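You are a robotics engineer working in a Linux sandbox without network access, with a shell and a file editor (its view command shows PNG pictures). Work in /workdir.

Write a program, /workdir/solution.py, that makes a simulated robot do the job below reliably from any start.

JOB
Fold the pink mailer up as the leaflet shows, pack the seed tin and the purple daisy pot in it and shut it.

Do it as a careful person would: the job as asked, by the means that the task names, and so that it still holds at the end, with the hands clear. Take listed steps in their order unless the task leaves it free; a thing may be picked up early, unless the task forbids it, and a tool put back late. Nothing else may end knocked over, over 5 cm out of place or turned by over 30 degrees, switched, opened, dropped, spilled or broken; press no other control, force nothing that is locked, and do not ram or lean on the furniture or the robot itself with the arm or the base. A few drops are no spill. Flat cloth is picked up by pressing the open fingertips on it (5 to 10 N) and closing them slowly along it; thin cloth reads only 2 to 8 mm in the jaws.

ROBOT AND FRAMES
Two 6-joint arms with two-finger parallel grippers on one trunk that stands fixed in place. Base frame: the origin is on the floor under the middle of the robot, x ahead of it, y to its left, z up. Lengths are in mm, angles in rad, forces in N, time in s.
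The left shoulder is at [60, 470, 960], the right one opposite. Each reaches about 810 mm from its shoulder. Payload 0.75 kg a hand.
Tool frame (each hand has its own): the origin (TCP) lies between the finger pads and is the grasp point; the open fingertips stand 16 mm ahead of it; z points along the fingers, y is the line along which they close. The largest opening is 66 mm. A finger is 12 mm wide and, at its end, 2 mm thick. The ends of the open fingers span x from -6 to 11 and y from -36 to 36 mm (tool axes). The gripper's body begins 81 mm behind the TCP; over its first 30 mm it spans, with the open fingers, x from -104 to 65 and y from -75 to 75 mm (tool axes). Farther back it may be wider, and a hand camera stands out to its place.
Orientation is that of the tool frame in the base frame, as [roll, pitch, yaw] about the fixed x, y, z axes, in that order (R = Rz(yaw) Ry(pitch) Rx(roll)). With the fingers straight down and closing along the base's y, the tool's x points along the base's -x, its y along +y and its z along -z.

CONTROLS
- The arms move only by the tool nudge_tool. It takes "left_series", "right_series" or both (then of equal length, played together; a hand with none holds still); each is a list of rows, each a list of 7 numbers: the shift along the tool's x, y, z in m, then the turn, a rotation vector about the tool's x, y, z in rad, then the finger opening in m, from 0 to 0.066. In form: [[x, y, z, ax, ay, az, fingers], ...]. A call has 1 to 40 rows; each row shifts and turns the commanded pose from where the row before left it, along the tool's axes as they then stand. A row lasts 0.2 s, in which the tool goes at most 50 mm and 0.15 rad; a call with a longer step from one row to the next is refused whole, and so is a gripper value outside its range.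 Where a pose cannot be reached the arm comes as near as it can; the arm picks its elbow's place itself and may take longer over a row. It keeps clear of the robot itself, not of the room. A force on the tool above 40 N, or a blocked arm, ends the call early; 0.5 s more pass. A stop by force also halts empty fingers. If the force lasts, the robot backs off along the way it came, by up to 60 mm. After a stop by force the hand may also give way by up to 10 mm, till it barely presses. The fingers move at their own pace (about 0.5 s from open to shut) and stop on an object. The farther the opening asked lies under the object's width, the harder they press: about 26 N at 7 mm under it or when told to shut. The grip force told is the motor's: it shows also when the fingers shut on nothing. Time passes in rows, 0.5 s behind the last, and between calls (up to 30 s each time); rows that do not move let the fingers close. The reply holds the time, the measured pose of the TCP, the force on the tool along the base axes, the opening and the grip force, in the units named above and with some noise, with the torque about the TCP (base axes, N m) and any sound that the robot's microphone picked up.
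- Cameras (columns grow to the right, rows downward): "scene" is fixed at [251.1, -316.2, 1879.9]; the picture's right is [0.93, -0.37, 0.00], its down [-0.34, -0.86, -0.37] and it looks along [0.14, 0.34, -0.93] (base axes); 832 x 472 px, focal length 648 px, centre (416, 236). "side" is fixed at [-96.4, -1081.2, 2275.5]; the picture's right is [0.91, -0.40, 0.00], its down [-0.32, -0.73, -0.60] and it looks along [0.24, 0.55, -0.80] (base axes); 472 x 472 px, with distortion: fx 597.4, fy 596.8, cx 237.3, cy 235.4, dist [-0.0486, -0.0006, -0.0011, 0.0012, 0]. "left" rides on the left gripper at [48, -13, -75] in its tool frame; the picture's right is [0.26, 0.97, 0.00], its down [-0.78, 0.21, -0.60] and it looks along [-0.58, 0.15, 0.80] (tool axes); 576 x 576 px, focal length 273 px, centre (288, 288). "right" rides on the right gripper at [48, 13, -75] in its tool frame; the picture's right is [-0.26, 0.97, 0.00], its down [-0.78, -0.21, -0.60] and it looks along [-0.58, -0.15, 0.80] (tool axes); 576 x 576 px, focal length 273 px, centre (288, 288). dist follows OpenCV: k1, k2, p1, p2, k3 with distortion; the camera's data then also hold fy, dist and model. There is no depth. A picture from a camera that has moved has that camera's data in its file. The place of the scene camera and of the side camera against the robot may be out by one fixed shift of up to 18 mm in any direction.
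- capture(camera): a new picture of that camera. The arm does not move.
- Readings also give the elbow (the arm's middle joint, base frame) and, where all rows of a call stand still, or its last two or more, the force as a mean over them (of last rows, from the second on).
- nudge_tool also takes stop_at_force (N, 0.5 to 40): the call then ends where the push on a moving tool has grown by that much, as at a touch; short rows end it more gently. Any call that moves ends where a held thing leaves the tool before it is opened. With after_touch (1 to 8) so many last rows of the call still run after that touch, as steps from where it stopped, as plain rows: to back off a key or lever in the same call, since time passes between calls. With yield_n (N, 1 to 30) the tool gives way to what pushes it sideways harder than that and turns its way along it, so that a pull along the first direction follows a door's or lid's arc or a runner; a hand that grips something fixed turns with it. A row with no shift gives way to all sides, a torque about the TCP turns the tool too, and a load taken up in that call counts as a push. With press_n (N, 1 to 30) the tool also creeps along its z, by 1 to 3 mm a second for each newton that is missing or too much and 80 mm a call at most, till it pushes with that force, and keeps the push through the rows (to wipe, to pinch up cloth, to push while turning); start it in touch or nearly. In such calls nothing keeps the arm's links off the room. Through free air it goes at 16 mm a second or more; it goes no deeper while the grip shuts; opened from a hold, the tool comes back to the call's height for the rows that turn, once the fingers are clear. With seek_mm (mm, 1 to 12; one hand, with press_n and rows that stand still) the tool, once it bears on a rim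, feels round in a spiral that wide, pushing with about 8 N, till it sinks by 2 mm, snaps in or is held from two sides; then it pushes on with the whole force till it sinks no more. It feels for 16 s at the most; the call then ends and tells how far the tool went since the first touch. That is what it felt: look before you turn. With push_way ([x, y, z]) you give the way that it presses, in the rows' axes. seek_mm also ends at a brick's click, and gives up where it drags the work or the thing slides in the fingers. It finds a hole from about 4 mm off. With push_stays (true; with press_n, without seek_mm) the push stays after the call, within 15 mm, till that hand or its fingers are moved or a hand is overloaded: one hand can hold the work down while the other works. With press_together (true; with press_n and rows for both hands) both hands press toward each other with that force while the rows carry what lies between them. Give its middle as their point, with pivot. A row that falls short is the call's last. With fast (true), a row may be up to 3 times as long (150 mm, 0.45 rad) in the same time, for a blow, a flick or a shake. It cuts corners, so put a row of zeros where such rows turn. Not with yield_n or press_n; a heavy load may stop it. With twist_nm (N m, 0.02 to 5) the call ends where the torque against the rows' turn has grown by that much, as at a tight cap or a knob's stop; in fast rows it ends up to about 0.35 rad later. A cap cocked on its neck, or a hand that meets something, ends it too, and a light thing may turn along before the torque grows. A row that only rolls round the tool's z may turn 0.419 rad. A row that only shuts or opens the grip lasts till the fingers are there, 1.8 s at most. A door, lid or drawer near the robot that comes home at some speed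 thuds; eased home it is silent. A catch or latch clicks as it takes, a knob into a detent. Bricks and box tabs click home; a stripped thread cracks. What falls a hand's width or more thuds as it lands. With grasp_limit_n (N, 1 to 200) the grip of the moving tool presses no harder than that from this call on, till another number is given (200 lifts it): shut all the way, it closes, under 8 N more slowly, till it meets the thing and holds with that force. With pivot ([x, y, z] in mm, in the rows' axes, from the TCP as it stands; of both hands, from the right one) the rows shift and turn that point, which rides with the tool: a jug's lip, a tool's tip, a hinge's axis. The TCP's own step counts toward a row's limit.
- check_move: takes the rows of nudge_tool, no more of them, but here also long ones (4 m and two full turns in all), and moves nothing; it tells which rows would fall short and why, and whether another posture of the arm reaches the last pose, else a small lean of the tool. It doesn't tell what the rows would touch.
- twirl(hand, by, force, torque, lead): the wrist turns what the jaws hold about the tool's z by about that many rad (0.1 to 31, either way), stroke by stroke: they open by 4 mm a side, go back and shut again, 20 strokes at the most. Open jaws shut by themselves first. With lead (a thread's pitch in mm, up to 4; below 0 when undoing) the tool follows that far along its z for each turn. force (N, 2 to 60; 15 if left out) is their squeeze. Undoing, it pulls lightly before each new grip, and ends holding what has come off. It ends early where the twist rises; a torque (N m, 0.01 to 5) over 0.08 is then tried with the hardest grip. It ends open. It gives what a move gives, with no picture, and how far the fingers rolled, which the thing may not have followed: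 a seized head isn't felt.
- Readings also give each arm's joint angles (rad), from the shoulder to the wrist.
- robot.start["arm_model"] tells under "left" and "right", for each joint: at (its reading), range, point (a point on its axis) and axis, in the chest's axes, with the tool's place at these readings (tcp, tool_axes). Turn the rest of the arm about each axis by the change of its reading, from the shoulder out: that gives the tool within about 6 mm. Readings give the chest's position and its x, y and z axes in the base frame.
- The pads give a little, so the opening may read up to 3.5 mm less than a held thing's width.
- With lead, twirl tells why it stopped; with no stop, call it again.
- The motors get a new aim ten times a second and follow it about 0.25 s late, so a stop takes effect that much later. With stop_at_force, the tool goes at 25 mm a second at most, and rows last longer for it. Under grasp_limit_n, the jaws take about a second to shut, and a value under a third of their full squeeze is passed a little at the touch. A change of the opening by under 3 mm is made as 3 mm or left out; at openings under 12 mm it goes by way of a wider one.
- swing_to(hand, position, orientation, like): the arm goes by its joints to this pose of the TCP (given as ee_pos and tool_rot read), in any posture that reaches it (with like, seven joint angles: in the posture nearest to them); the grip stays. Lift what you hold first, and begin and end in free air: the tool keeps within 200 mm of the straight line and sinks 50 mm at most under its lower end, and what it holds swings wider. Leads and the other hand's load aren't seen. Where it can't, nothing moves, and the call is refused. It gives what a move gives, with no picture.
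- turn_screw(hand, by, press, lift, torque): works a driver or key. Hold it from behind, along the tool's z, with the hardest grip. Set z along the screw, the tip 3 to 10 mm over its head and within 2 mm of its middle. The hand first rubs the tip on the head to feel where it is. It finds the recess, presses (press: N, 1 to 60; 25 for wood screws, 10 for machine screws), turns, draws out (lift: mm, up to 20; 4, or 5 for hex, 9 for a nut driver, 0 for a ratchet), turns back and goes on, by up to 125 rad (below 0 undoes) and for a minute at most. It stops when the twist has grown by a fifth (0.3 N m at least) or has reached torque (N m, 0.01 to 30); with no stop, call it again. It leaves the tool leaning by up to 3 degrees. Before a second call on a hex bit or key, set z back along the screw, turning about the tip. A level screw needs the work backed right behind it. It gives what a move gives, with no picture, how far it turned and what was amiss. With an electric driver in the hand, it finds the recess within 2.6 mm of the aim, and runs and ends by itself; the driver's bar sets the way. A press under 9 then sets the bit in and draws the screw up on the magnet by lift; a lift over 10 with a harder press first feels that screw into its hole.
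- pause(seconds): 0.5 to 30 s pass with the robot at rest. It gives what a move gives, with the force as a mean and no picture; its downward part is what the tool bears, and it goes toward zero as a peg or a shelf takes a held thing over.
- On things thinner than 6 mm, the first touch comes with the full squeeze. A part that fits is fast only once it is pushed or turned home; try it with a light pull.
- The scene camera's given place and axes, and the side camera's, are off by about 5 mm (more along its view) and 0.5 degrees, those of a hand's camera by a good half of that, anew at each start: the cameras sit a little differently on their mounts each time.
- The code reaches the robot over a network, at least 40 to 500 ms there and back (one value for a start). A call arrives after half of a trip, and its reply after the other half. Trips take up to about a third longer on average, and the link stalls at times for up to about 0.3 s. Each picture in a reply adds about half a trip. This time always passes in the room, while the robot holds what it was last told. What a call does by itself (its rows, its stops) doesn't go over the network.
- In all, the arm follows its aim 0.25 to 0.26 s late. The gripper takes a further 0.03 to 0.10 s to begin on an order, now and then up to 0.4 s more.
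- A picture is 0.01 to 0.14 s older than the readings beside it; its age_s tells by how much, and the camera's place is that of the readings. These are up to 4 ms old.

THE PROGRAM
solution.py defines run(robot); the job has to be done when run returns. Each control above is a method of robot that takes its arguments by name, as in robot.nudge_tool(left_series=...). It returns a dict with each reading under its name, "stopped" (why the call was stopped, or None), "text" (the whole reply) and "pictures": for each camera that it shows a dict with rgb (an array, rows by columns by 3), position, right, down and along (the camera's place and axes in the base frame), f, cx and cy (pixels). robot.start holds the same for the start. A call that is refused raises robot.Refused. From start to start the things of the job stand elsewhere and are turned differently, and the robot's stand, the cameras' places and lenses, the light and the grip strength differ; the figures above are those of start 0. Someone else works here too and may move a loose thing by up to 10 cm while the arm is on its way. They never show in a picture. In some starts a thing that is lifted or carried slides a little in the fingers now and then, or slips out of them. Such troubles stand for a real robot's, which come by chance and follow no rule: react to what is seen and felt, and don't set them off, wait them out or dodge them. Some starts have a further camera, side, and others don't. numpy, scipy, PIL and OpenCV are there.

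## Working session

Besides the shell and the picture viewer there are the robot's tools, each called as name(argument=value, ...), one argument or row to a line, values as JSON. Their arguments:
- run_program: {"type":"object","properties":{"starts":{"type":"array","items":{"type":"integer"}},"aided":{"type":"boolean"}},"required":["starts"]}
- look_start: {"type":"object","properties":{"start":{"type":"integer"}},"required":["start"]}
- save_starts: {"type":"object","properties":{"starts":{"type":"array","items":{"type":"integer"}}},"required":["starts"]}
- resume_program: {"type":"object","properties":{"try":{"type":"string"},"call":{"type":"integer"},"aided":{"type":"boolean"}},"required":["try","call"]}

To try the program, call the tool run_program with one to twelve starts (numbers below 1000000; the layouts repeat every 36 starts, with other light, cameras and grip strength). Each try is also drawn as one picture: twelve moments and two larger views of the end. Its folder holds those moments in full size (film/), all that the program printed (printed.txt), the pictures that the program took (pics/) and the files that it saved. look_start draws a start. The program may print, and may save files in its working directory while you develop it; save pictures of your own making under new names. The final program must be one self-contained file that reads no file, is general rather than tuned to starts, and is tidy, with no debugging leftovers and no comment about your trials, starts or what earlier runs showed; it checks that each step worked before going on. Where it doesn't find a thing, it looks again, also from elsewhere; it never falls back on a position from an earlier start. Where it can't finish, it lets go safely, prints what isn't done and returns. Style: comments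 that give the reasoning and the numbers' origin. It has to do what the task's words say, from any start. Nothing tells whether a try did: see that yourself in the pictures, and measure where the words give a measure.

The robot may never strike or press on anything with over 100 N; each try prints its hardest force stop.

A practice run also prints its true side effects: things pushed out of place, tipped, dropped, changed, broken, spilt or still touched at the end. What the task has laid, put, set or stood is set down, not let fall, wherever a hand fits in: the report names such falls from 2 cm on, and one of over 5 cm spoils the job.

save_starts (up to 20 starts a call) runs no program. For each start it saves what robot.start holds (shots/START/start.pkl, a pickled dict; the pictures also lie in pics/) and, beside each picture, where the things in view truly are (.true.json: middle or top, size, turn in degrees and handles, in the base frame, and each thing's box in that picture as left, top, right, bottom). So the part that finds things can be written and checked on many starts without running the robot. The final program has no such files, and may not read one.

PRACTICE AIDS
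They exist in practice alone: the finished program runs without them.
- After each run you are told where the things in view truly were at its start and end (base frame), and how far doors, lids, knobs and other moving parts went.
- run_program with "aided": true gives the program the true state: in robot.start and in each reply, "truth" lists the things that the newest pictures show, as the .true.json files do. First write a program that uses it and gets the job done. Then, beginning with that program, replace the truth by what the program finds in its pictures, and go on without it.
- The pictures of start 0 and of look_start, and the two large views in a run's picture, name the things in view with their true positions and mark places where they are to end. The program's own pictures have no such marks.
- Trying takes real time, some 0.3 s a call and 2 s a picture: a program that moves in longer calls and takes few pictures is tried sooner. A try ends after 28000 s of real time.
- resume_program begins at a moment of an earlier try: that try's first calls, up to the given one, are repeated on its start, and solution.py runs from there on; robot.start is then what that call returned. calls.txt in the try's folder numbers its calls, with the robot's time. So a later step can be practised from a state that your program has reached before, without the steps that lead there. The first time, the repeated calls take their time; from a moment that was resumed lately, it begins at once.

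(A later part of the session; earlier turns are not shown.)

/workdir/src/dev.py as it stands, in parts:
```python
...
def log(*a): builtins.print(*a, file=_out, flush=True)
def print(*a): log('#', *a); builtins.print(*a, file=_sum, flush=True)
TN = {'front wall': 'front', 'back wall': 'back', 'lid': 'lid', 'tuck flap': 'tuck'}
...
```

```bash
cd /workdir; for d in $(ls -d runs/* | tail -3); do echo == $d; cat $d/sum.txt | cut -c1-170; done
```

```text
== runs/063_start16
c28 find the mailer [243  57 -12]
   cal [ 0.5  0.6 -0.4 -2.4 -0.6  0.4] [-0.1  0.1 -0.7  1.2 -1.   1.6] 10 err [4.7 2.2 0.1]
c31 find the seed tin [243  57 -12]
c34 find the purple daisy pot [243  57 -12]
c55 move the purple daisy pot aside [243  57 -12]
c75 move the seed tin aside [243  57 -12]
c99 draw the blank into reach [311  38  -4]
c123 prise up a lid wing [312  39  -4] LW=36
   >> 134 right hand out of reach, approached as far as the arm can: row 2 (row 2: the arm would meet the robot's body; short by 4.0 mm and 0.017 rad)
trying again to raise the back wall: a move ended early: time: 209.6
left_ee_pos: [321.5, 249.9, 946.7]
left_tool_rot: [-3.124, 0.641, 1.602]
left_contact_force: [3.1, -0.6, -0.2]
left_torque: [0.06, 0.06, -0.07]
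left_width: 66.1
left_gripper_force: 0.0
left_joint angles: [0.368, -0.113, 0.0, 2.239, 0.775, 0.92, -1.634]
left_elbow: [83.0, 461.0, 1265.1]
right_ee_pos: [289.4, -0.7, 755.2]
right_tool_rot: [-3.089, 0.883, -2.081]
right_contact_force: [0.8, -1.0, 15.2]
right_torque: [-0.09, -0.04, -0.01]
right_width: 66.1
right_gripper_force: 0.1
right_joint angles: [1.168, 0.698, 0.0, 1.991, 0.319, -0.442, -0.223]
right_elbow: [154.0, -251.0, 1151.9]
right hand out of reach, approached as far as the arm can: row 2 (row 2: the arm would meet the robot's body; short by 4.0 mm and 0.017 rad)
right joints allow a turn about the tool's z of: [2.443, 0.0]
chest position: [-0.3, -0.0, 960.0]
chest axes: [[1.0, 0.0, 0.0001], [0.0, 1.0, 0.0], [-0.0001, 0.0, 1.0]]
   >> 145 right hand out of reach, approached as far as the arm can: row 1 (row 1: the arm would meet the robot's body; short by 4.0 mm and 0.017 rad)
trying again to raise the back wall: a move ended early: time: 223.5
left_ee_pos: [320.1, 250.7, 943.9]
left_tool_rot: [-3.117, 0.635, 1.604]
left_contact_force: [-0.6, -0.5, 1.2]
left_torque: [-0.01, 0.04, 0.02]
left_width: 66.1
left_gripper_force: 0.0
left_joint angles: [0.368, -0.11, 0.0, 2.244, 0.773, 0.92, -1.635]
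left_elbow: [84.0, 460.9, 1265.1]
right_ee_pos: [289.5, 1.3, 755.2]
right_tool_rot: [-3.089, 0.883, -2.079]
right_contact_force: [0.1, -0.3, 11.1]
right_torque: [-0.07, -0.02, 0.01]
right_width: 66.1
right_gripper_force: 0.2
right_joint angles: [1.169, 0.7, 0.0, 1.983, 0.323, -0.438, -0.227]
right_elbow: [153.2, -250.1, 1151.0]
right hand out of reach, approached as far as the arm can: row 1 (row 1: the arm would meet the robot's body; short by 4.0 mm and 0.017 rad)
right joints allow a turn about the tool's z of: [2.443, 0.0]
chest position: [-0.3, -0.0, 960.0]
chest axes: [[1.0, 0.0, 0.0001], [0.0, 1.0, 0.0], [-0.0001, 0.0, 1.0]]
   >> 155 right hand out of reach, approached as far as the arm can: row 4 (row 4: the arm would meet the robot's body; short by 4.0 mm and 0.017 rad)
trying again to raise the back wall: a move ended early: time: 236.3
left_ee_pos: [318.6, 251.8, 941.1]
left_tool_rot: [-3.11, 0.63, 1.608]
left_contact_force: [-0.8, 0.1, 1.0]
left_torque: [-0.07, 0.03, 0.03]
left_width: 66.1
left_gripper_force: 0.1
left_joint angles: [0.368, -0.106, 0.0, 2.248, 0.77, 0.92, -1.635]
left_elbow: [85.0, 459.9, 1265.2]
right_ee_pos: [289.3, -0.3, 755.1]
right_tool_rot: [-3.089, 0.88, -2.084]
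right_contact_force: [-0.5, -2.0, 8.2]
right_torque: [0.14, -0.22, -0.01]
right_width: 66.1
right_gripper_force: 0.0
right_joint angles: [1.169, 0.696, 0.0, 1.988, 0.328, -0.436, -0.229]
right_elbow: [153.1, -251.1, 1152.1]
right hand out of reach, approached as far as the arm can: row 4 (row 4: the arm would meet the robot's body; short by 4.0 mm and 0.017 rad)
right joints allow a turn about the tool's z of: [2.443, 0.0]
chest position: [-0.3, -0.0, 960.0]
chest axes: [[1.0, 0.0, 0.0001], [0.0, 1.0, 0.0], [-0.0001, 0.0, 1.0]]
c192 raise the back wall [311  39  -4] back=39 LW=26
c217 slide the mailer out [386  22   0] back=35
c246 bend the front wall [386  22  -1] front=29
c282 fold the back wall [367  27  -3] back=87 LBE=-13 LW=7 RBE=-13
c325 square the mailer [388  16  -3] back=81
c353 fold the front wall [388  16  -3] front=66
c398 fold the left back ear [388  16  -3] LBE=94
c426 fold the left front ear [388  16  -3] front=60 LFE=92
c469 fold the right back ear [387  16  -3] LFE=82 RBE=94
c499 fold the right front ear [387  16  -3] front=56 RFE=101
c531 lean the lid back [382  18  -3] front=90 back=85 lid=-12 LW=0 RFE=90
   >> 551 stopped in row 4 (left hand): the force on the tool passed its limit at 42 N (the readings are from after the stop); the commanded pose is now the measured one
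trying again to fold the left side wall: a move ended early: stopped in row 4 (left hand): the force on the tool passed its limit at 42 N (the readings are from after the
   >> 581 stopped in row 3 (left hand): the force on the tool passed its limit at 40 N (the readings are from after the stop); the commanded pose is now the measured one
trying again to fold the left side wall: a move ended early: stopped in row 3 (left hand): the force on the tool passed its limit at 40 N (the readings are from after the
   >> 611 stopped in row 3 (left hand): the force on the tool passed its limit at 40 N (the readings are from after the stop); the commanded pose is now the measured one
trying again to fold the left side wall: a move ended early: stopped in row 3 (left hand): the force on the tool passed its limit at 40 N (the readings are from after the
   >> 641 stopped in row 4 (left hand): the force on the tool passed its limit at 40 N (the readings are from after the stop); the commanded pose is now the measured one
trying again to fold the left side wall: a move ended early: stopped in row 4 (left hand): the force on the tool passed its limit at 40 N (the readings are from after the
NOT DONE fold the left side wall
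== runs/063_start21
c33 find the mailer [344  71   1]
   cal [ 0.  -0.1 -0.1  0.9  0.2 -4.1] [ 0.9  0.1  0.3 -3.3  0.8 -0.3] 12 err [-2.6 -3.9 -0.1]
c36 find the seed tin [344  71   1]
c39 find the purple daisy pot [344  71   1]
c39 move the purple daisy pot aside [344  71   1]
c63 move the seed tin aside [344  71   1]
c87 draw the blank into reach [312  32   0]
c127 prise up a lid wing [314  33  -1] LW=35
c164 raise the back wall [314  33   0] back=37 LW=25
c188 slide the mailer out [387  24   0] back=33
c218 bend the front wall [391  27   0] front=27
c252 fold the back wall [379  29  -4] back=86 LBE=-9 LW=9 RBE=-9
c252 square the mailer [379  29  -4]
c276 fold the front wall [380  29  -4] front=77
c321 fold the left back ear [379  28  -4] back=80 LBE=94
c351 fold the left front ear [380  28  -4] front=74 LFE=101
c396 fold the right back ear [378  31  -5] back=74 LFE=77 RBE=101
c424 fold the right front ear [379  31  -5] RFE=101
c454 lean the lid back [380  32  -3] front=90 back=81 lid=-5 LFE=82 LW=-1
   >> 503 stopped in row 4 (left hand): the force on the tool passed its limit at 40 N (the readings are from after the stop); the commanded pose is now the measured one
trying again to fold the left side wall: a move ended early: stopped in row 4 (left hand): the force on the tool passed its limit at 40 N (the readings are from after the
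   >> 532 stopped in row 4 (left hand): the force on the tool passed its limit at 40 N (the readings are from after the stop); the commanded pose is now the measured one
trying again to fold the left side wall: a move ended early: stopped in row 4 (left hand): the force on the tool passed its limit at 40 N (the readings are from after the
   >> 561 stopped in row 4 (left hand): the force on the tool passed its limit at 40 N (the readings are from after the stop); the commanded pose is now the measured one
trying again to fold the left side wall: a move ended early: stopped in row 4 (left hand): the force on the tool passed its limit at 40 N (the readings are from after the
NOT DONE fold the left side wall
== runs/063_start7
c31 find the mailer [384  85  22]
   cal [ 0.4 -0.1  0.4 -1.3  0.1  0. ] [-0.8 -0.1 -0.2  1.9  2.2 -2.6] 11 err [-3.7  0.9 -0.2]
c34 find the seed tin [384  85  22]
c37 find the purple daisy pot [384  85  22]
c37 move the purple daisy pot aside [384  85  22]
c58 move the seed tin aside [384  85  22]
NOT DONE draw the blank into reach
```

```bash
cd /workdir; sed -i "s/def print(\*a): log('#', \*a); builtins.print(\*a, file=_sum, flush=True)/def print(*a): t = ' '.join(map(str, a)); t = t if 'CRASH' in t else t.split('\\\\n')[0][:150]; log('#', t); builtins.print(t, file=_sum, flush=True)/" src/dev.py; grep -n "^def print" src/dev.py; sed -n '/-- draw the blank/,$p' runs/063_start7/out.txt | cut -c1-120 | head -42; sed -n '/-- fold the left side/,/trying/p' runs/063_start21/out.txt | cut -c1-190
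```

```text
9:def print(*a): t = ' '.join(map(str, a)); t = t if 'CRASH' in t else t.split('\n')[0][:150]; log('#', t); builtins.print(t, file=_sum, flush=True)
-- draw the blank into reach
59 press.travel |l [-9 2 34] e[-4 2 -1] F[-2 5 2] box(3,-2,0,t0)
60 slide.press |l [-9 0 12] e[-4 0 1] F[0 0 3] box(3,-2,0,t0)
63 slide.press~ |l [-4 1 4] e[1 1 -1] F[-3 7 15] box(3,-2,1,t0)
64 slide.press |l [-4 1 4] e[1 1 -1] F[0 1 22] box(3,-2,1,t0)
68 LOOK [384.   85.   21.9] 
70 slide~ |l [-7 4 4] e[23 8 -1] F[5 8 26]
71 slide~ |l [-21 0 4] e[32 9 -1] F[8 6 22] w64.8 box(-12,-4,-4,t0)
72 slide~ |l [-40 -7 5] e[35 9 0] F[8 7 22] w64.8 box(-30,-9,-7,t0)
73 slide |l [-56 -13 4] e[35 7 -1] F[8 8 22] box(-44,-13,-8,t0)
74 slide~ |l [-70 -16 4] e[42 8 -1] F[9 7 25] w64.8 box(-58,-18,-9,t0)
75 slide |l [-80 -19 4] e[43 7 -1] F[11 10 30] w64.8 box(-68,-21,-10,t0)
76 slide |l [-111 -22 4] e[22 5 -1] F[6 -2 14] box(-95,-23,-10,t0)
77 slide |l [-111 -21 4] e[4 4 -1] F[2 -5 10] box(-95,-23,-10,t0)
78 slide~ |l [-110 -20 4] e[-14 1 -1] F[-3 -7 8] box(-94,-22,-11,t0)
79 slide |l [-107 -18 4] e[-16 2 -1] F[-4 -2 6] box(-92,-20,-11,t0)
80 slide.release~ |l [-90 -18 6] e[1 2 1] F[0 -1 -3] box(-86,-19,-11,t0)
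81 slide.release |l [-89 -21 35] e[2 -1 0] F[0 -1 -4] box(-86,-19,-11,t0)
85 LOOK [311.   35.1  11.1] 
86 press.travel |l [-8 0 35] e[-3 0 0] F[-2 5 2]
87 slide.press |l [-7 -1 11] e[-2 -1 0] F[0 0 2]
89 slide.press~ |l [-4 0 4] e[1 0 -1] F[1 -3 8]
90 slide.press |l [-4 0 4] e[1 0 -1] F[1 -3 16]
93 LOOK [311.   35.2  11.1] 
94 slide |l [-2 2 4] e[0 7 -1] F[-6 12 25] box(1,-3,-0,t0)
95 slide |l [0 -3 4] e[2 9 -1] F[-4 14 26] box(4,-8,-1,t0)
96 slide |l [-1 -1 4] e[1 4 -1] F[2 -8 7] box(3,-7,-1,t0)
97 slide.release~ |l [-1 -2 5] e[1 3 0] F[1 -1 -4] box(3,-7,-1,t0)
98 slide.release |l [0 -4 33] e[2 1 -2] F[1 -1 -4] box(3,-7,-1,t0)
102 LOOK [315.7  29.1  10.1] 
103 press.travel |l [-8 1 34] e[-3 1 -1] F[-2 5 2]
104 slide.press |l [-7 -1 12] e[-2 -1 1] F[0 -1 2]
106 slide.press~ |l [-4 0 4] e[1 0 -1] F[-3 5 14]
107 slide.press |l [-4 0 4] e[1 0 -1] F[-1 1 22]
110 LOOK [316.   29.   10.5] 
111 slide |l [-5 6 4] e[1 4 -1] F[-5 10 23]
112 slide |l [-4 6 4] e[3 7 -1] F[-5 15 26]
113 slide |l [-3 3 4] e[5 7 -1] F[-5 15 27] box(1,-2,-0,t0)
114 slide |l [-5 6 4] e[1 3 -1] F[3 -9 8]
115 slide.release~ |l [-5 4 5] e[1 2 0] F[1 -3 -3]
116 slide.release |l [-3 2 35] e[3 0 0] F[0 0 -5]
120 LOOK [316.7  27.9  10. ] 
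-- fold the left side wall
455 fold_side.travel |l [14 243 33] e[2 3 -2] F[-3 1 3]
456 fold_side |l [13 234 9] e[1 2 0] F[-3 0 3]
460 fold_side |r [-59 -43 56] e[-2 1 2] F[5 7 -4] w1.8 box(0,-4,-1,t8) front=88 RO=6
461 fold_side~ |l [12 203 9] e[0 0 0] F[-4 0 3] box(0,-4,-1,t8)
462 fold_side |l [14 197 26] e[2 4 0] F[5 1 -6] box(1,-5,-1,t8) LO=4 LT=2 LI=2
463 fold_side~ |r [-57 -36 45] e[0 0 -1] F[-4 -6 5] w1.8 |l [13 185 42] e[1 2 0] F[5 -1 -7] box(3,-5,-2,t0) front=90 LO=21 LT=9 LI=8 RO=1
464 fold_side |r [-57 -36 45] e[0 0 -1] F[-2 -5 14] w1.8 |l [13 181 49] e[1 3 -1] F[5 0 -6] box(3,-4,-3,t0) LO=25
467 LOOK [382.6  27.4  -5.9] LO=25 LT=9 LI=8
468 fold_side~ |l [13 124 87] e[1 2 -4] F[-4 3 1] LO=63 LT=6 LI=5 LFE=87
469 fold_side |l [13 89 87] e[1 -1 0] F[-4 3 3] LO=86 LFE=89
470 fold_side~ |l [29 78 93] e[5 3 2] F[0 1 -3] LO=90
471 fold_side~ |l [29 71 92] e[7 6 2] F[1 4 -2] LT=11 LI=8 LFE=96
472 fold_side~ |l [28 62 91] e[10 6 6] F[-3 6 5] LT=21 LI=10 LFE=105
473 fold_side~ |l [24 61 85] e[11 0 8] F[-3 5 3] w21.4 LT=38 LI=12 LFE=108
474 fold_side |l [22 59 77] e[10 0 8] F[-3 4 6] w27.2 LT=58
475 fold_side~ |l [18 48 56] e[6 -3 7] F[-4 5 5] w34.0 LT=76 LI=44 LFE=102
476 fold_side~ |l [15 48 33] e[3 -3 4] F[-1 1 4] w31.7 LT=78 LI=70 LFE=98
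477 fold_side |l [13 47 22] e[1 -4 3] F[2 -2 4] w34.7 LI=74 LFE=95 LBE=91
478 fold_side~ |l [14 70 18] e[2 -2 2] F[8 -7 -3] w16.4 LT=69 LI=106 LFE=90 LBE=90
479 fold_side |l [12 70 18] e[0 -4 2] F[9 -6 -1] w11.0 LI=108
480 fold_side |l [12 77 18] e[0 -3 2] F[1 -3 -1] w8.8 LI=111
481 fold_side |l [12 77 14] e[0 -3 4] F[-5 4 9] w9.0
482 fold_side |l [12 77 10] e[0 -3 1] F[1 -1 3] w24.1 LI=104
483 fold_side.back_off |l [1 77 108] e[-1 -3 3] F[1 0 -4] w23.9 LO=52 LT=44 LI=64
484 fold_side |l [4 78 85] e[0 -2 0] F[-2 1 0] w5.9
485 fold_side~ |l [5 77 76] e[1 -3 2] F[0 0 3] w5.9 LI=67
486 fold_side~ |l [4 77 70] e[0 -3 1] F[2 -2 12] w5.9 LO=50 LT=47 LI=71
487 fold_side |l [4 77 70] e[0 -2 1] F[0 -1 18] w5.9
488 fold_side~ |l [3 82 87] e[1 0 -3] F[3 -3 -4] w5.9 LT=44 LI=64
489 fold_side |l [3 82 112] e[3 -3 2] F[1 0 -4] w5.9
493 LOOK [383.   27.4  -6.1] LO=50 LT=44 LI=64 back=81
494 fold_side.travel |l [13 115 98] e[1 -2 4] F[-5 3 1] w44.8
498 fold_side~ |l [13 115 68] e[1 0 1] F[-5 3 3] w44.8
499 fold_side~ |l [14 92 71] e[2 0 1] F[-6 4 1] w44.8 LO=53
500 fold_side~ |l [15 67 75] e[3 -2 9] F[-10 8 13] w44.8 LO=72
501 fold_side |l [14 56 73] e[2 -4 5] F[-7 4 3] w26.8 LO=89
502 fold_side~ |l [15 45 68] e[3 -6 19] F[-14 11 24] w34.9 LO=91 LFE=108 LBE=94
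#    >> 503 stopped in row 4 (left hand): the force on the tool passed its limit at 40 N (the readings are from after the stop); the commanded pose is now the measured one
503 fold_side |l [18 43 68] e[0 0 0] F[-1 2 4] w34.4 box(3,-2,-1,t0)
# trying again to fold the left side wall: a move ended early: stopped in row 4 (left hand): the force on the tool passed its limit at 40 N (the readings are from after the stop); the comman
```

```bash
cd /workdir; grep -l -i "click" runs/0[3-6]*/out.txt; for f in $(grep -l -i "click" runs/0[3-5]*/out.txt | tail -3); do echo == $f; grep -i -B9 -A3 "click" $f | cut -c1-170 | head -30; done
```

```text
runs/053_start21/out.txt
runs/054_start21/out.txt
== runs/053_start21/out.txt
-- ridge
250 on |l [14.  77.2 72.2] e[ 2.  -1.3  2.2] F[ 0 -1  2] box[0 0 1] -0 0 front=90 back=83 lid=-10 LO=90 LT=75 LI=104 LFE=90 LBE=90 RT=1 RFE=96 RBE=95
   >> 251 heard: click, click
251 F4 |l [12.9 77.8 68.4] e[ 0.9 -0.7  0.4] F[1 0 5] box[0 0 1] -0 0 LT=80 LI=99
time: 561.9 | left_ee_pos: [394.0, 126.1, 823.4] | left_tool_rot: [2.965, -0.082, 0.098] | left_contact_force: [0.7, -0.1, 5.2] | left_torque: [0.1, 0.19, -0.04] | left_w
252 F8 |l [12.9 77.7 68.3] e[ 0.9 -0.8  0.3] F[ 1 -1 10] box[0 0 1] -0 0 back=88
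== runs/054_start21/out.txt
276 88 |r [ 15.4 -88.5  91.9] e[3.4 0.9 5.2] F[-4 -5  2] box[0 0 2] -0 0 RO=86 RT=6 RI=5
CHECKPOINT up 276
277 over |r [ 22.4 -59.   81.1] e[10.4  0.3 12.5] F[-6 -6  3] w28.1 box[1 0 1] -0 0 back=89 RO=90 RT=51 RI=12
278 down |r [ 17.5 -50.6  25.1] e[5.5 0.4 6.1] F[-4 -5  5] w34.4 box[1 0 1] -0 0 back=88 RT=99 RI=48 RFE=95 RBE=94
CHECKPOINT low 278
279 home |r [ 19.5 -57.2  23.5] e[7.5 1.3 7.5] F[ 9 11 -3] w25.9 box[1 2 2] 1 0 RI=59 RFE=94 RBE=93
280 home |r [ 18.7 -61.7  23.7] e[6.7 1.5 8.1] F[11 12  0] w23.2 box[1 1 2] 1 0 RT=98 RI=62 RFE=92 RBE=91 RW=-1
281 home |r [ 18.4 -66.2  24.1] e[6.4 2.9 8.8] F[ 7  8 -1] w20.5 box[1 1 2] 1 0 RO=89 RT=91 RI=72 RFE=89 RBE=90
   >> 282 stopped in row 1 (right hand): the held thing left the tool; the commanded pose is now the measured one
   >> 283 heard: click, click
283 home |r [ 17.7 -74.1  24.2] e[5.7 0.8 8.9] F[ 9 11 -3] w11.0 box[2 1 2] 1 0 RO=90 RT=80 RI=99 RFE=90
CHECKPOINT in 283
284 light |r [ 16.2 -79.7  23.7] e[4.2 0.4 8.4] F[1 2 0] w9.0 box[2 1 2] 1 0 back=89 RT=81 RI=100
```

```bash
cd /workdir; sed -n '/-- fold the left side/,/trying/p' runs/063_start16/out.txt | cut -c1-150 | tail -17; grep -h -i "click\|sound" runs/063_start21/out.txt runs/063_start16/out.txt | head
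```

```text
535 fold_side |r [-51 -46 52] e[-2 0 -2] F[5 5 -4] w2.0 box(-3,-7,1,t6) RO=6
536 fold_side~ |l [15 206 9] e[3 3 0] F[-4 3 4] box(-2,-8,0,t6)
537 fold_side |l [20 201 24] e[8 8 -2] F[5 3 -5] box(-0,-11,-0,t5) LO=4 LT=4 LI=3
538 fold_side~ |r [-47 -37 47] e[3 0 0] F[-4 -9 9] w2.0 |l [19 190 41] e[7 6 -1] F[5 2 -5] box(1,-5,-0,t0) back=83 LO=14 LT=18 LI=14 RO=1
539 fold_side |r [-47 -37 47] e[2 0 0] F[-4 -8 17] w2.0 |l [15 181 48] e[3 2 -2] F[2 2 -4] box(1,-5,-0,t0) LO=21 LI=12
542 LOOK [383.   13.   -3.4] LO=21 LT=17 LI=12
543 fold_side~ |l [14 124 87] e[2 1 -3] F[-3 3 1] LO=66 LT=11 LI=5 LFE=88
544 fold_side |l [14 90 87] e[2 1 0] F[-4 4 3] LO=87 LT=9
545 fold_side~ |l [31 77 92] e[7 3 2] F[-1 3 -2] LO=90 LT=17 LI=9 LFE=90
546 fold_side~ |l [30 70 93] e[9 5 3] F[-1 2 0] LT=23 LI=11
547 fold_side~ |l [28 60 89] e[10 3 4] F[-4 6 4] LT=38
548 fold_side~ |l [20 60 81] e[7 -1 5] F[-4 5 4] w20.9 LT=54
549 fold_side |l [19 59 74] e[7 0 6] F[-6 7 7] w27.7 LT=66
550 fold_side~ |l [20 51 67] e[8 0 18] F[-11 15 24] w35.1 LT=81 LFE=112 LBE=97
#    >> 551 stopped in row 4 (left hand): the force on the tool passed its limit at 42 N (the readings are from after the stop); the commanded pose is
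551 fold_side |l [23 49 67] e[0 0 0] F[1 -2 3] w34.6 box(2,-2,-1,t0) LT=83 LI=9 LFE=106 LBE=95
# trying again to fold the left side wall: a move ended early: stopped in row 4 (left hand): the force on the tool passed its limit at 42 N (the readi
```

```bash
cd /workdir; sed -n '60,80p' dev/viz.py | cut -c1-250; python3 dev/viz.py runs/063_start16/trace.pkl 545 547 549 550 | cut -c1-400
```

```text
    cv2.putText(im,f"{st.get('n','')} {st['tag']}",(2,12),0,.45,(0,0,0),1); return im
if __name__=='__main__':
    T=pickle.load(open(sys.argv[1],'rb')); a=sys.argv[2:]
    idx=[i for i,s in enumerate(T) if not a or str(s['n']) in a]
    for i in idx: print(T[i]['n'],T[i]['tag'],*contacts(T[i]),sep='; ')
    if a: cv2.imwrite('/workdir/tmp/a.png',np.vstack([np.hstack([draw(T[i],*v) for i in idx]) for v in((0,10),(-90,10),(0,89))]))
545; fold_side~; l.tip+1-left inner 2; l.tip-1-left inner 2; r.tip-1-front -4; r.fing-1-front -6
547; fold_side~; l.tip+1-left inner 1; l.tip-1-left inner 1; r.tip-1-front -4; r.fing-1-front -6
549; fold_side; l.tip+1-left inner -1; l.tip-1-left outer 1; l.tip-1-left top 1; r.tip-1-front -4; r.fing-1-front -6
550; fold_side~; l.tip+1-left inner -1; l.tip-1-left outer 2; l.tip-1-left top 2; r.tip-1-front -3; r.fing-1-front -7; l.rail-r.cam 12
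```

View /workdir/tmp/a.png

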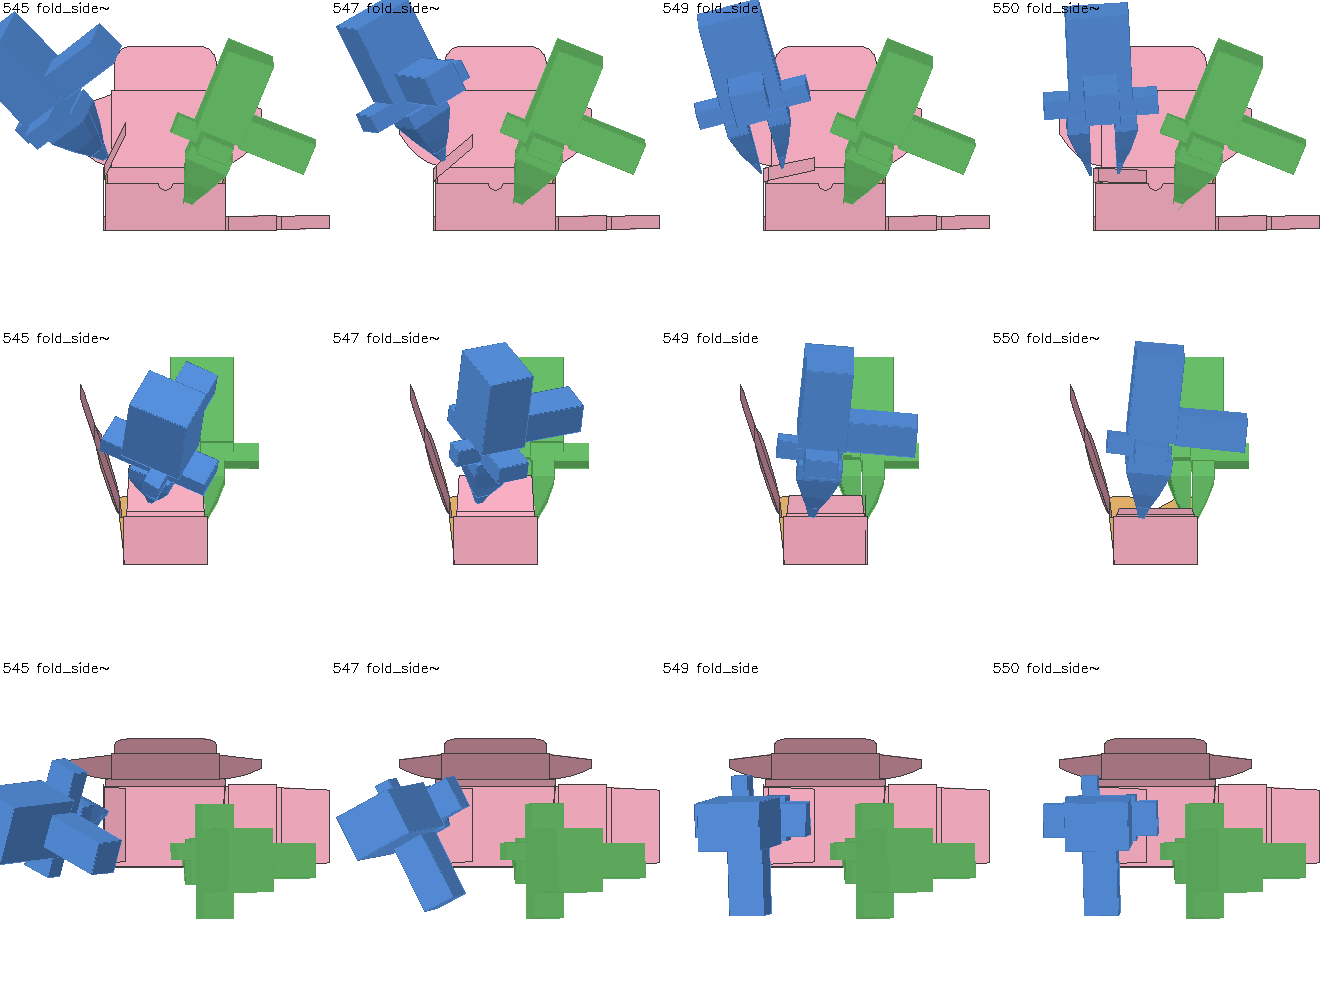

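```bash
cd /workdir; wc -l src/*; cat src/1_kin.py src/2_model.py
```

```text
  132 src/1_kin.py
   65 src/2_model.py
  355 src/3_arm.py
  301 src/4_see.py
  717 src/5_job.py
    2 src/all.sh
  155 src/dev.py
   67 src/fake.py
    4 src/mk.sh
 1798 total
import re

import cv2
import numpy as np
from scipy.optimize import least_squares
from scipy.spatial.distance import cdist
from scipy.spatial.transform import Rotation

LEFT, RIGHT = 'left', 'right'
SIDE = {LEFT: 1, RIGHT: -1}
OTHER = {LEFT: RIGHT, RIGHT: LEFT}
TABLE = 740.0
UP = np.array([0, 0, 1.0])


def vec(*v):
    return np.array(v, float)


def unit(v):
    return np.asarray(v, float) / np.linalg.norm(v)


def turn(v):
    """Rotation matrix of a rotation vector."""
    return cv2.Rodrigues(np.asarray(v, float))[0]


def turn_of(R):
    return Rotation.from_matrix(R).as_rotvec()


def yawed(a):
    return turn((0, 0, a))


def pointing(azimuth, dip, roll=0.0):
    """Tool axes for fingers that point along a compass direction, `dip` degrees
    below level. At roll 0 the jaws close level and the hand camera is underneath."""
    return yawed(np.radians(azimuth)) @ turn((0, np.radians(90 + dip), 0)) @ yawed(np.radians(roll))


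def axes_of(z, y):
    """Tool axes for fingers that point along z and close as nearly as can be along y."""
    z = unit(z)
    y = unit(y - z * (y @ z))
    return np.column_stack([np.cross(y, z), y, z])


def cos(degrees):
    return np.cos(np.radians(degrees))


def sin(degrees):
    return np.sin(np.radians(degrees))


def sided(hand, u, v, z):
    """A point given for the left hand, mirrored if the hand is the right one."""
    return vec(u, v * SIDE[hand], z)


def sided_axes(hand, azimuth, dip, roll=0.0):
    return pointing(azimuth * SIDE[hand], dip, roll * SIDE[hand])


UPPER_ARM, FOREARM, HAND = vec(60, 0, 300), 300.0, 200.0
JOINT_RANGE = np.array([[-3.054, 3.054], [-1.815, 1.221], [0.035, 3.106],
                        [-3.054, 3.054], [-1.832, 2.199], [-3.054, 3.054]])
WRIST_TO_TOOL = np.array([[0, 0, 1], [0, 1, 0], [-1, 0, 0.]])


def shoulder(hand):
    return vec(60, 470 * SIDE[hand], 960)


def chain(hand, q):
    """TCP, tool axes, and a point on and the direction of each joint's axis."""
    s = SIDE[hand]
    R1 = yawed(-s * q[0])
    R2 = R1 @ turn((0, q[1], 0))
    R3 = R2 @ turn((0, q[2] - np.pi / 2, 0))
    R4 = R3 @ turn((-s * q[3], 0, 0))
    R5 = R4 @ turn((0, q[4], 0))
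    R = R5 @ turn((-s * q[5], 0, 0)) @ WRIST_TO_TOOL
    base = shoulder(hand)
    elbow = base + R2 @ UPPER_ARM
    wrist = elbow + FOREARM * R3[:, 0]
    points = np.array([base, base, elbow, wrist, wrist, wrist])
    axes = np.array([-s * R1[:, 2], R2[:, 1], R3[:, 1], -s * R4[:, 0], R5[:, 1], -s * R[:, 2]])
    return wrist + HAND * R[:, 2], R, points, axes


def forward(hand, q):
    return chain(hand, q)[:2]


def reach_to(hand, wrist):
    """The first three joints for this place of the wrist; None if it is too far."""
    d = wrist - shoulder(hand)
    far, upper = np.linalg.norm(d), np.linalg.norm(UPPER_ARM)
    if far > upper + FOREARM - 0.01:
        return None
    bend = np.arctan2(UPPER_ARM[0], UPPER_ARM[2])
    return vec(-SIDE[hand] * np.arctan2(d[1], d[0]),
               np.pi / 2 - np.arctan2(d[2], np.hypot(d[0], d[1])) - bend
               - np.arccos((upper ** 2 + far ** 2 - FOREARM ** 2) / (2 * upper * far)),
               np.pi + bend - np.arccos((upper ** 2 + FOREARM ** 2 - far ** 2) / (2 * upper * FOREARM)))


def postures(hand, p, R):
    """Both wrist postures that put the TCP at this pose; none if it is too far."""
    s, q = SIDE[hand], reach_to(hand, p - HAND * R[:, 2])
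    if q is None:
        return []
    M = (yawed(-s * q[0]) @ turn((0, q[1] + q[2] - np.pi / 2, 0))).T @ R @ WRIST_TO_TOOL.T
    a, b, c = np.arctan2(M[1, 0], -M[2, 0]), np.arccos(np.clip(M[0, 0], -1, 1)), np.arctan2(M[0, 1], M[0, 2])
    return [vec(*q, wrap(-s * (a + k)), b * sign, wrap(-s * (c + k))) for k, sign in ((0, 1), (np.pi, -1))]


def wrap(a):
    return (a + np.pi) % (2 * np.pi) - np.pi


def nearest_posture(hand, p, R, near):
    """The posture for this pose that the arm comes to from `near` without a jump."""
    options = [near + wrap(q - near) for q in postures(hand, p, R)]
    return min(options, key=lambda q: abs(q - near).sum()) if options else None


def in_range(q, margin=0.0):
    return bool((q > JOINT_RANGE[:, 0] + margin).all() and (q < JOINT_RANGE[:, 1] - margin).all())


# ---------------------------------------------------------------- the mailer

CARD = 2.8


def mirrored(half):
    return half + [(u, -v) for u, v in half[::-1]]


def die_line():
    """Each panel of the flat blank: its parent, a point on its crease, the axis it folds
    up about and its outline. The mailer's frame has its origin on the table under the
    middle of the floor, u toward the lid, v to the left and z up."""
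    panels = {
        'floor': (None, None, None, mirrored([(-54, 83.4), (54, 83.4)])),
        'front': ('floor', (-54, 0), (0, 1), mirrored([(-108.2, 0.1), (-111, 7), (-118.2, 10), (-118.2, 79.85), (-54, 79.85)])),
        'back': ('floor', (54, 0), (0, -1), mirrored([(54, 79.85), (119, 79.85)])),
        'lid': ('back', (119, 0), (0, -1), mirrored([(119, 72), (223.7, 72)])),
        'tuck': ('lid', (223.7, 0), (0, -1), mirrored([(223.7, 67.8), (261.4, 67.8), (271.4, 65.1), (279.2, 58.5), (283.1, 48.5)]))}
    ear = [(56.5, 79.85), (56.5, 124.5), (61, 130.2), (101.3, 130.2), (115.3, 105), (116.7, 79.85)]
    wing = [(121.5, 72), (123.4, 82.6), (126.8, 91.2), (134.7, 102.7), (146.8, 114.6), (165.9, 128.5), (197.8, 128.4), (217.8, 72)]
    for side, s in SIDE.items():
        for name, parent, outline in (
                ('outer', 'floor', [(-55.6, 83.4), (-55.6, 148.2), (55.6, 148.2), (55.6, 83.4)]),
                ('top', side + ' outer', [(-51.6, 148.2), (-51.5, 155.1), (51.5, 155.1), (51.6, 148.2)]),
                ('inner', side + ' top', [(-51.5, 155.1), (-48.5, 218.9), (48.5, 218.9), (51.5, 155.1)]),
                ('front ear', 'front', [(-u, v) for u, v in ear]), ('back ear', 'back', ear), ('wing', 'lid', wing)):
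            panels[f'{side} {name}'] = (parent, (0, s * outline[0][1]), (s, 0), [(u, s * v) for u, v in outline])
    return panels


PANELS = die_line()


def panel_poses(angles):
    """For each panel the turn and shift that take a flat point (u, v, height over the
    card's middle) to its place when the creases are folded by `angles` (degrees)."""
    poses = {'floor': (np.eye(3), vec(0, 0, CARD / 2))}
    for name, (parent, point, axis, _) in PANELS.items():
        if parent:
            R, t = poses[parent]
            Q, c = turn(np.radians(angles.get(name, 0)) * vec(*axis, 0)), vec(*point, 0)
            poses[name] = (R @ Q, R @ (c - Q @ c) + t)
    return poses


def on_panel(name, angles, u, v, height=0.0):
    R, t = panel_poses(angles)[name]
    return R @ vec(u, v, height) + t


def panel_grid(outline, step):
    """Points spread over a panel and along its rim."""
    corners = np.array(outline, np.float32)
    (u0, v0), (u1, v1) = corners.min(0), corners.max(0)
    points = [p for p in np.mgrid[u0:u1:step, v0:v1:step].reshape(2, -1).T
              if cv2.pointPolygonTest(corners, (float(p[0]), float(p[1])), True) > step / 3]
    for a, b in zip(corners, np.roll(corners, -1, 0)):
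        points += list(np.linspace(a, b, int(np.linalg.norm(b - a) / step) + 1, endpoint=False))
    return np.c_[np.array(points), np.zeros(len(points))]


COARSE = {name: panel_grid(panel[3], 22) for name, panel in PANELS.items()}
```

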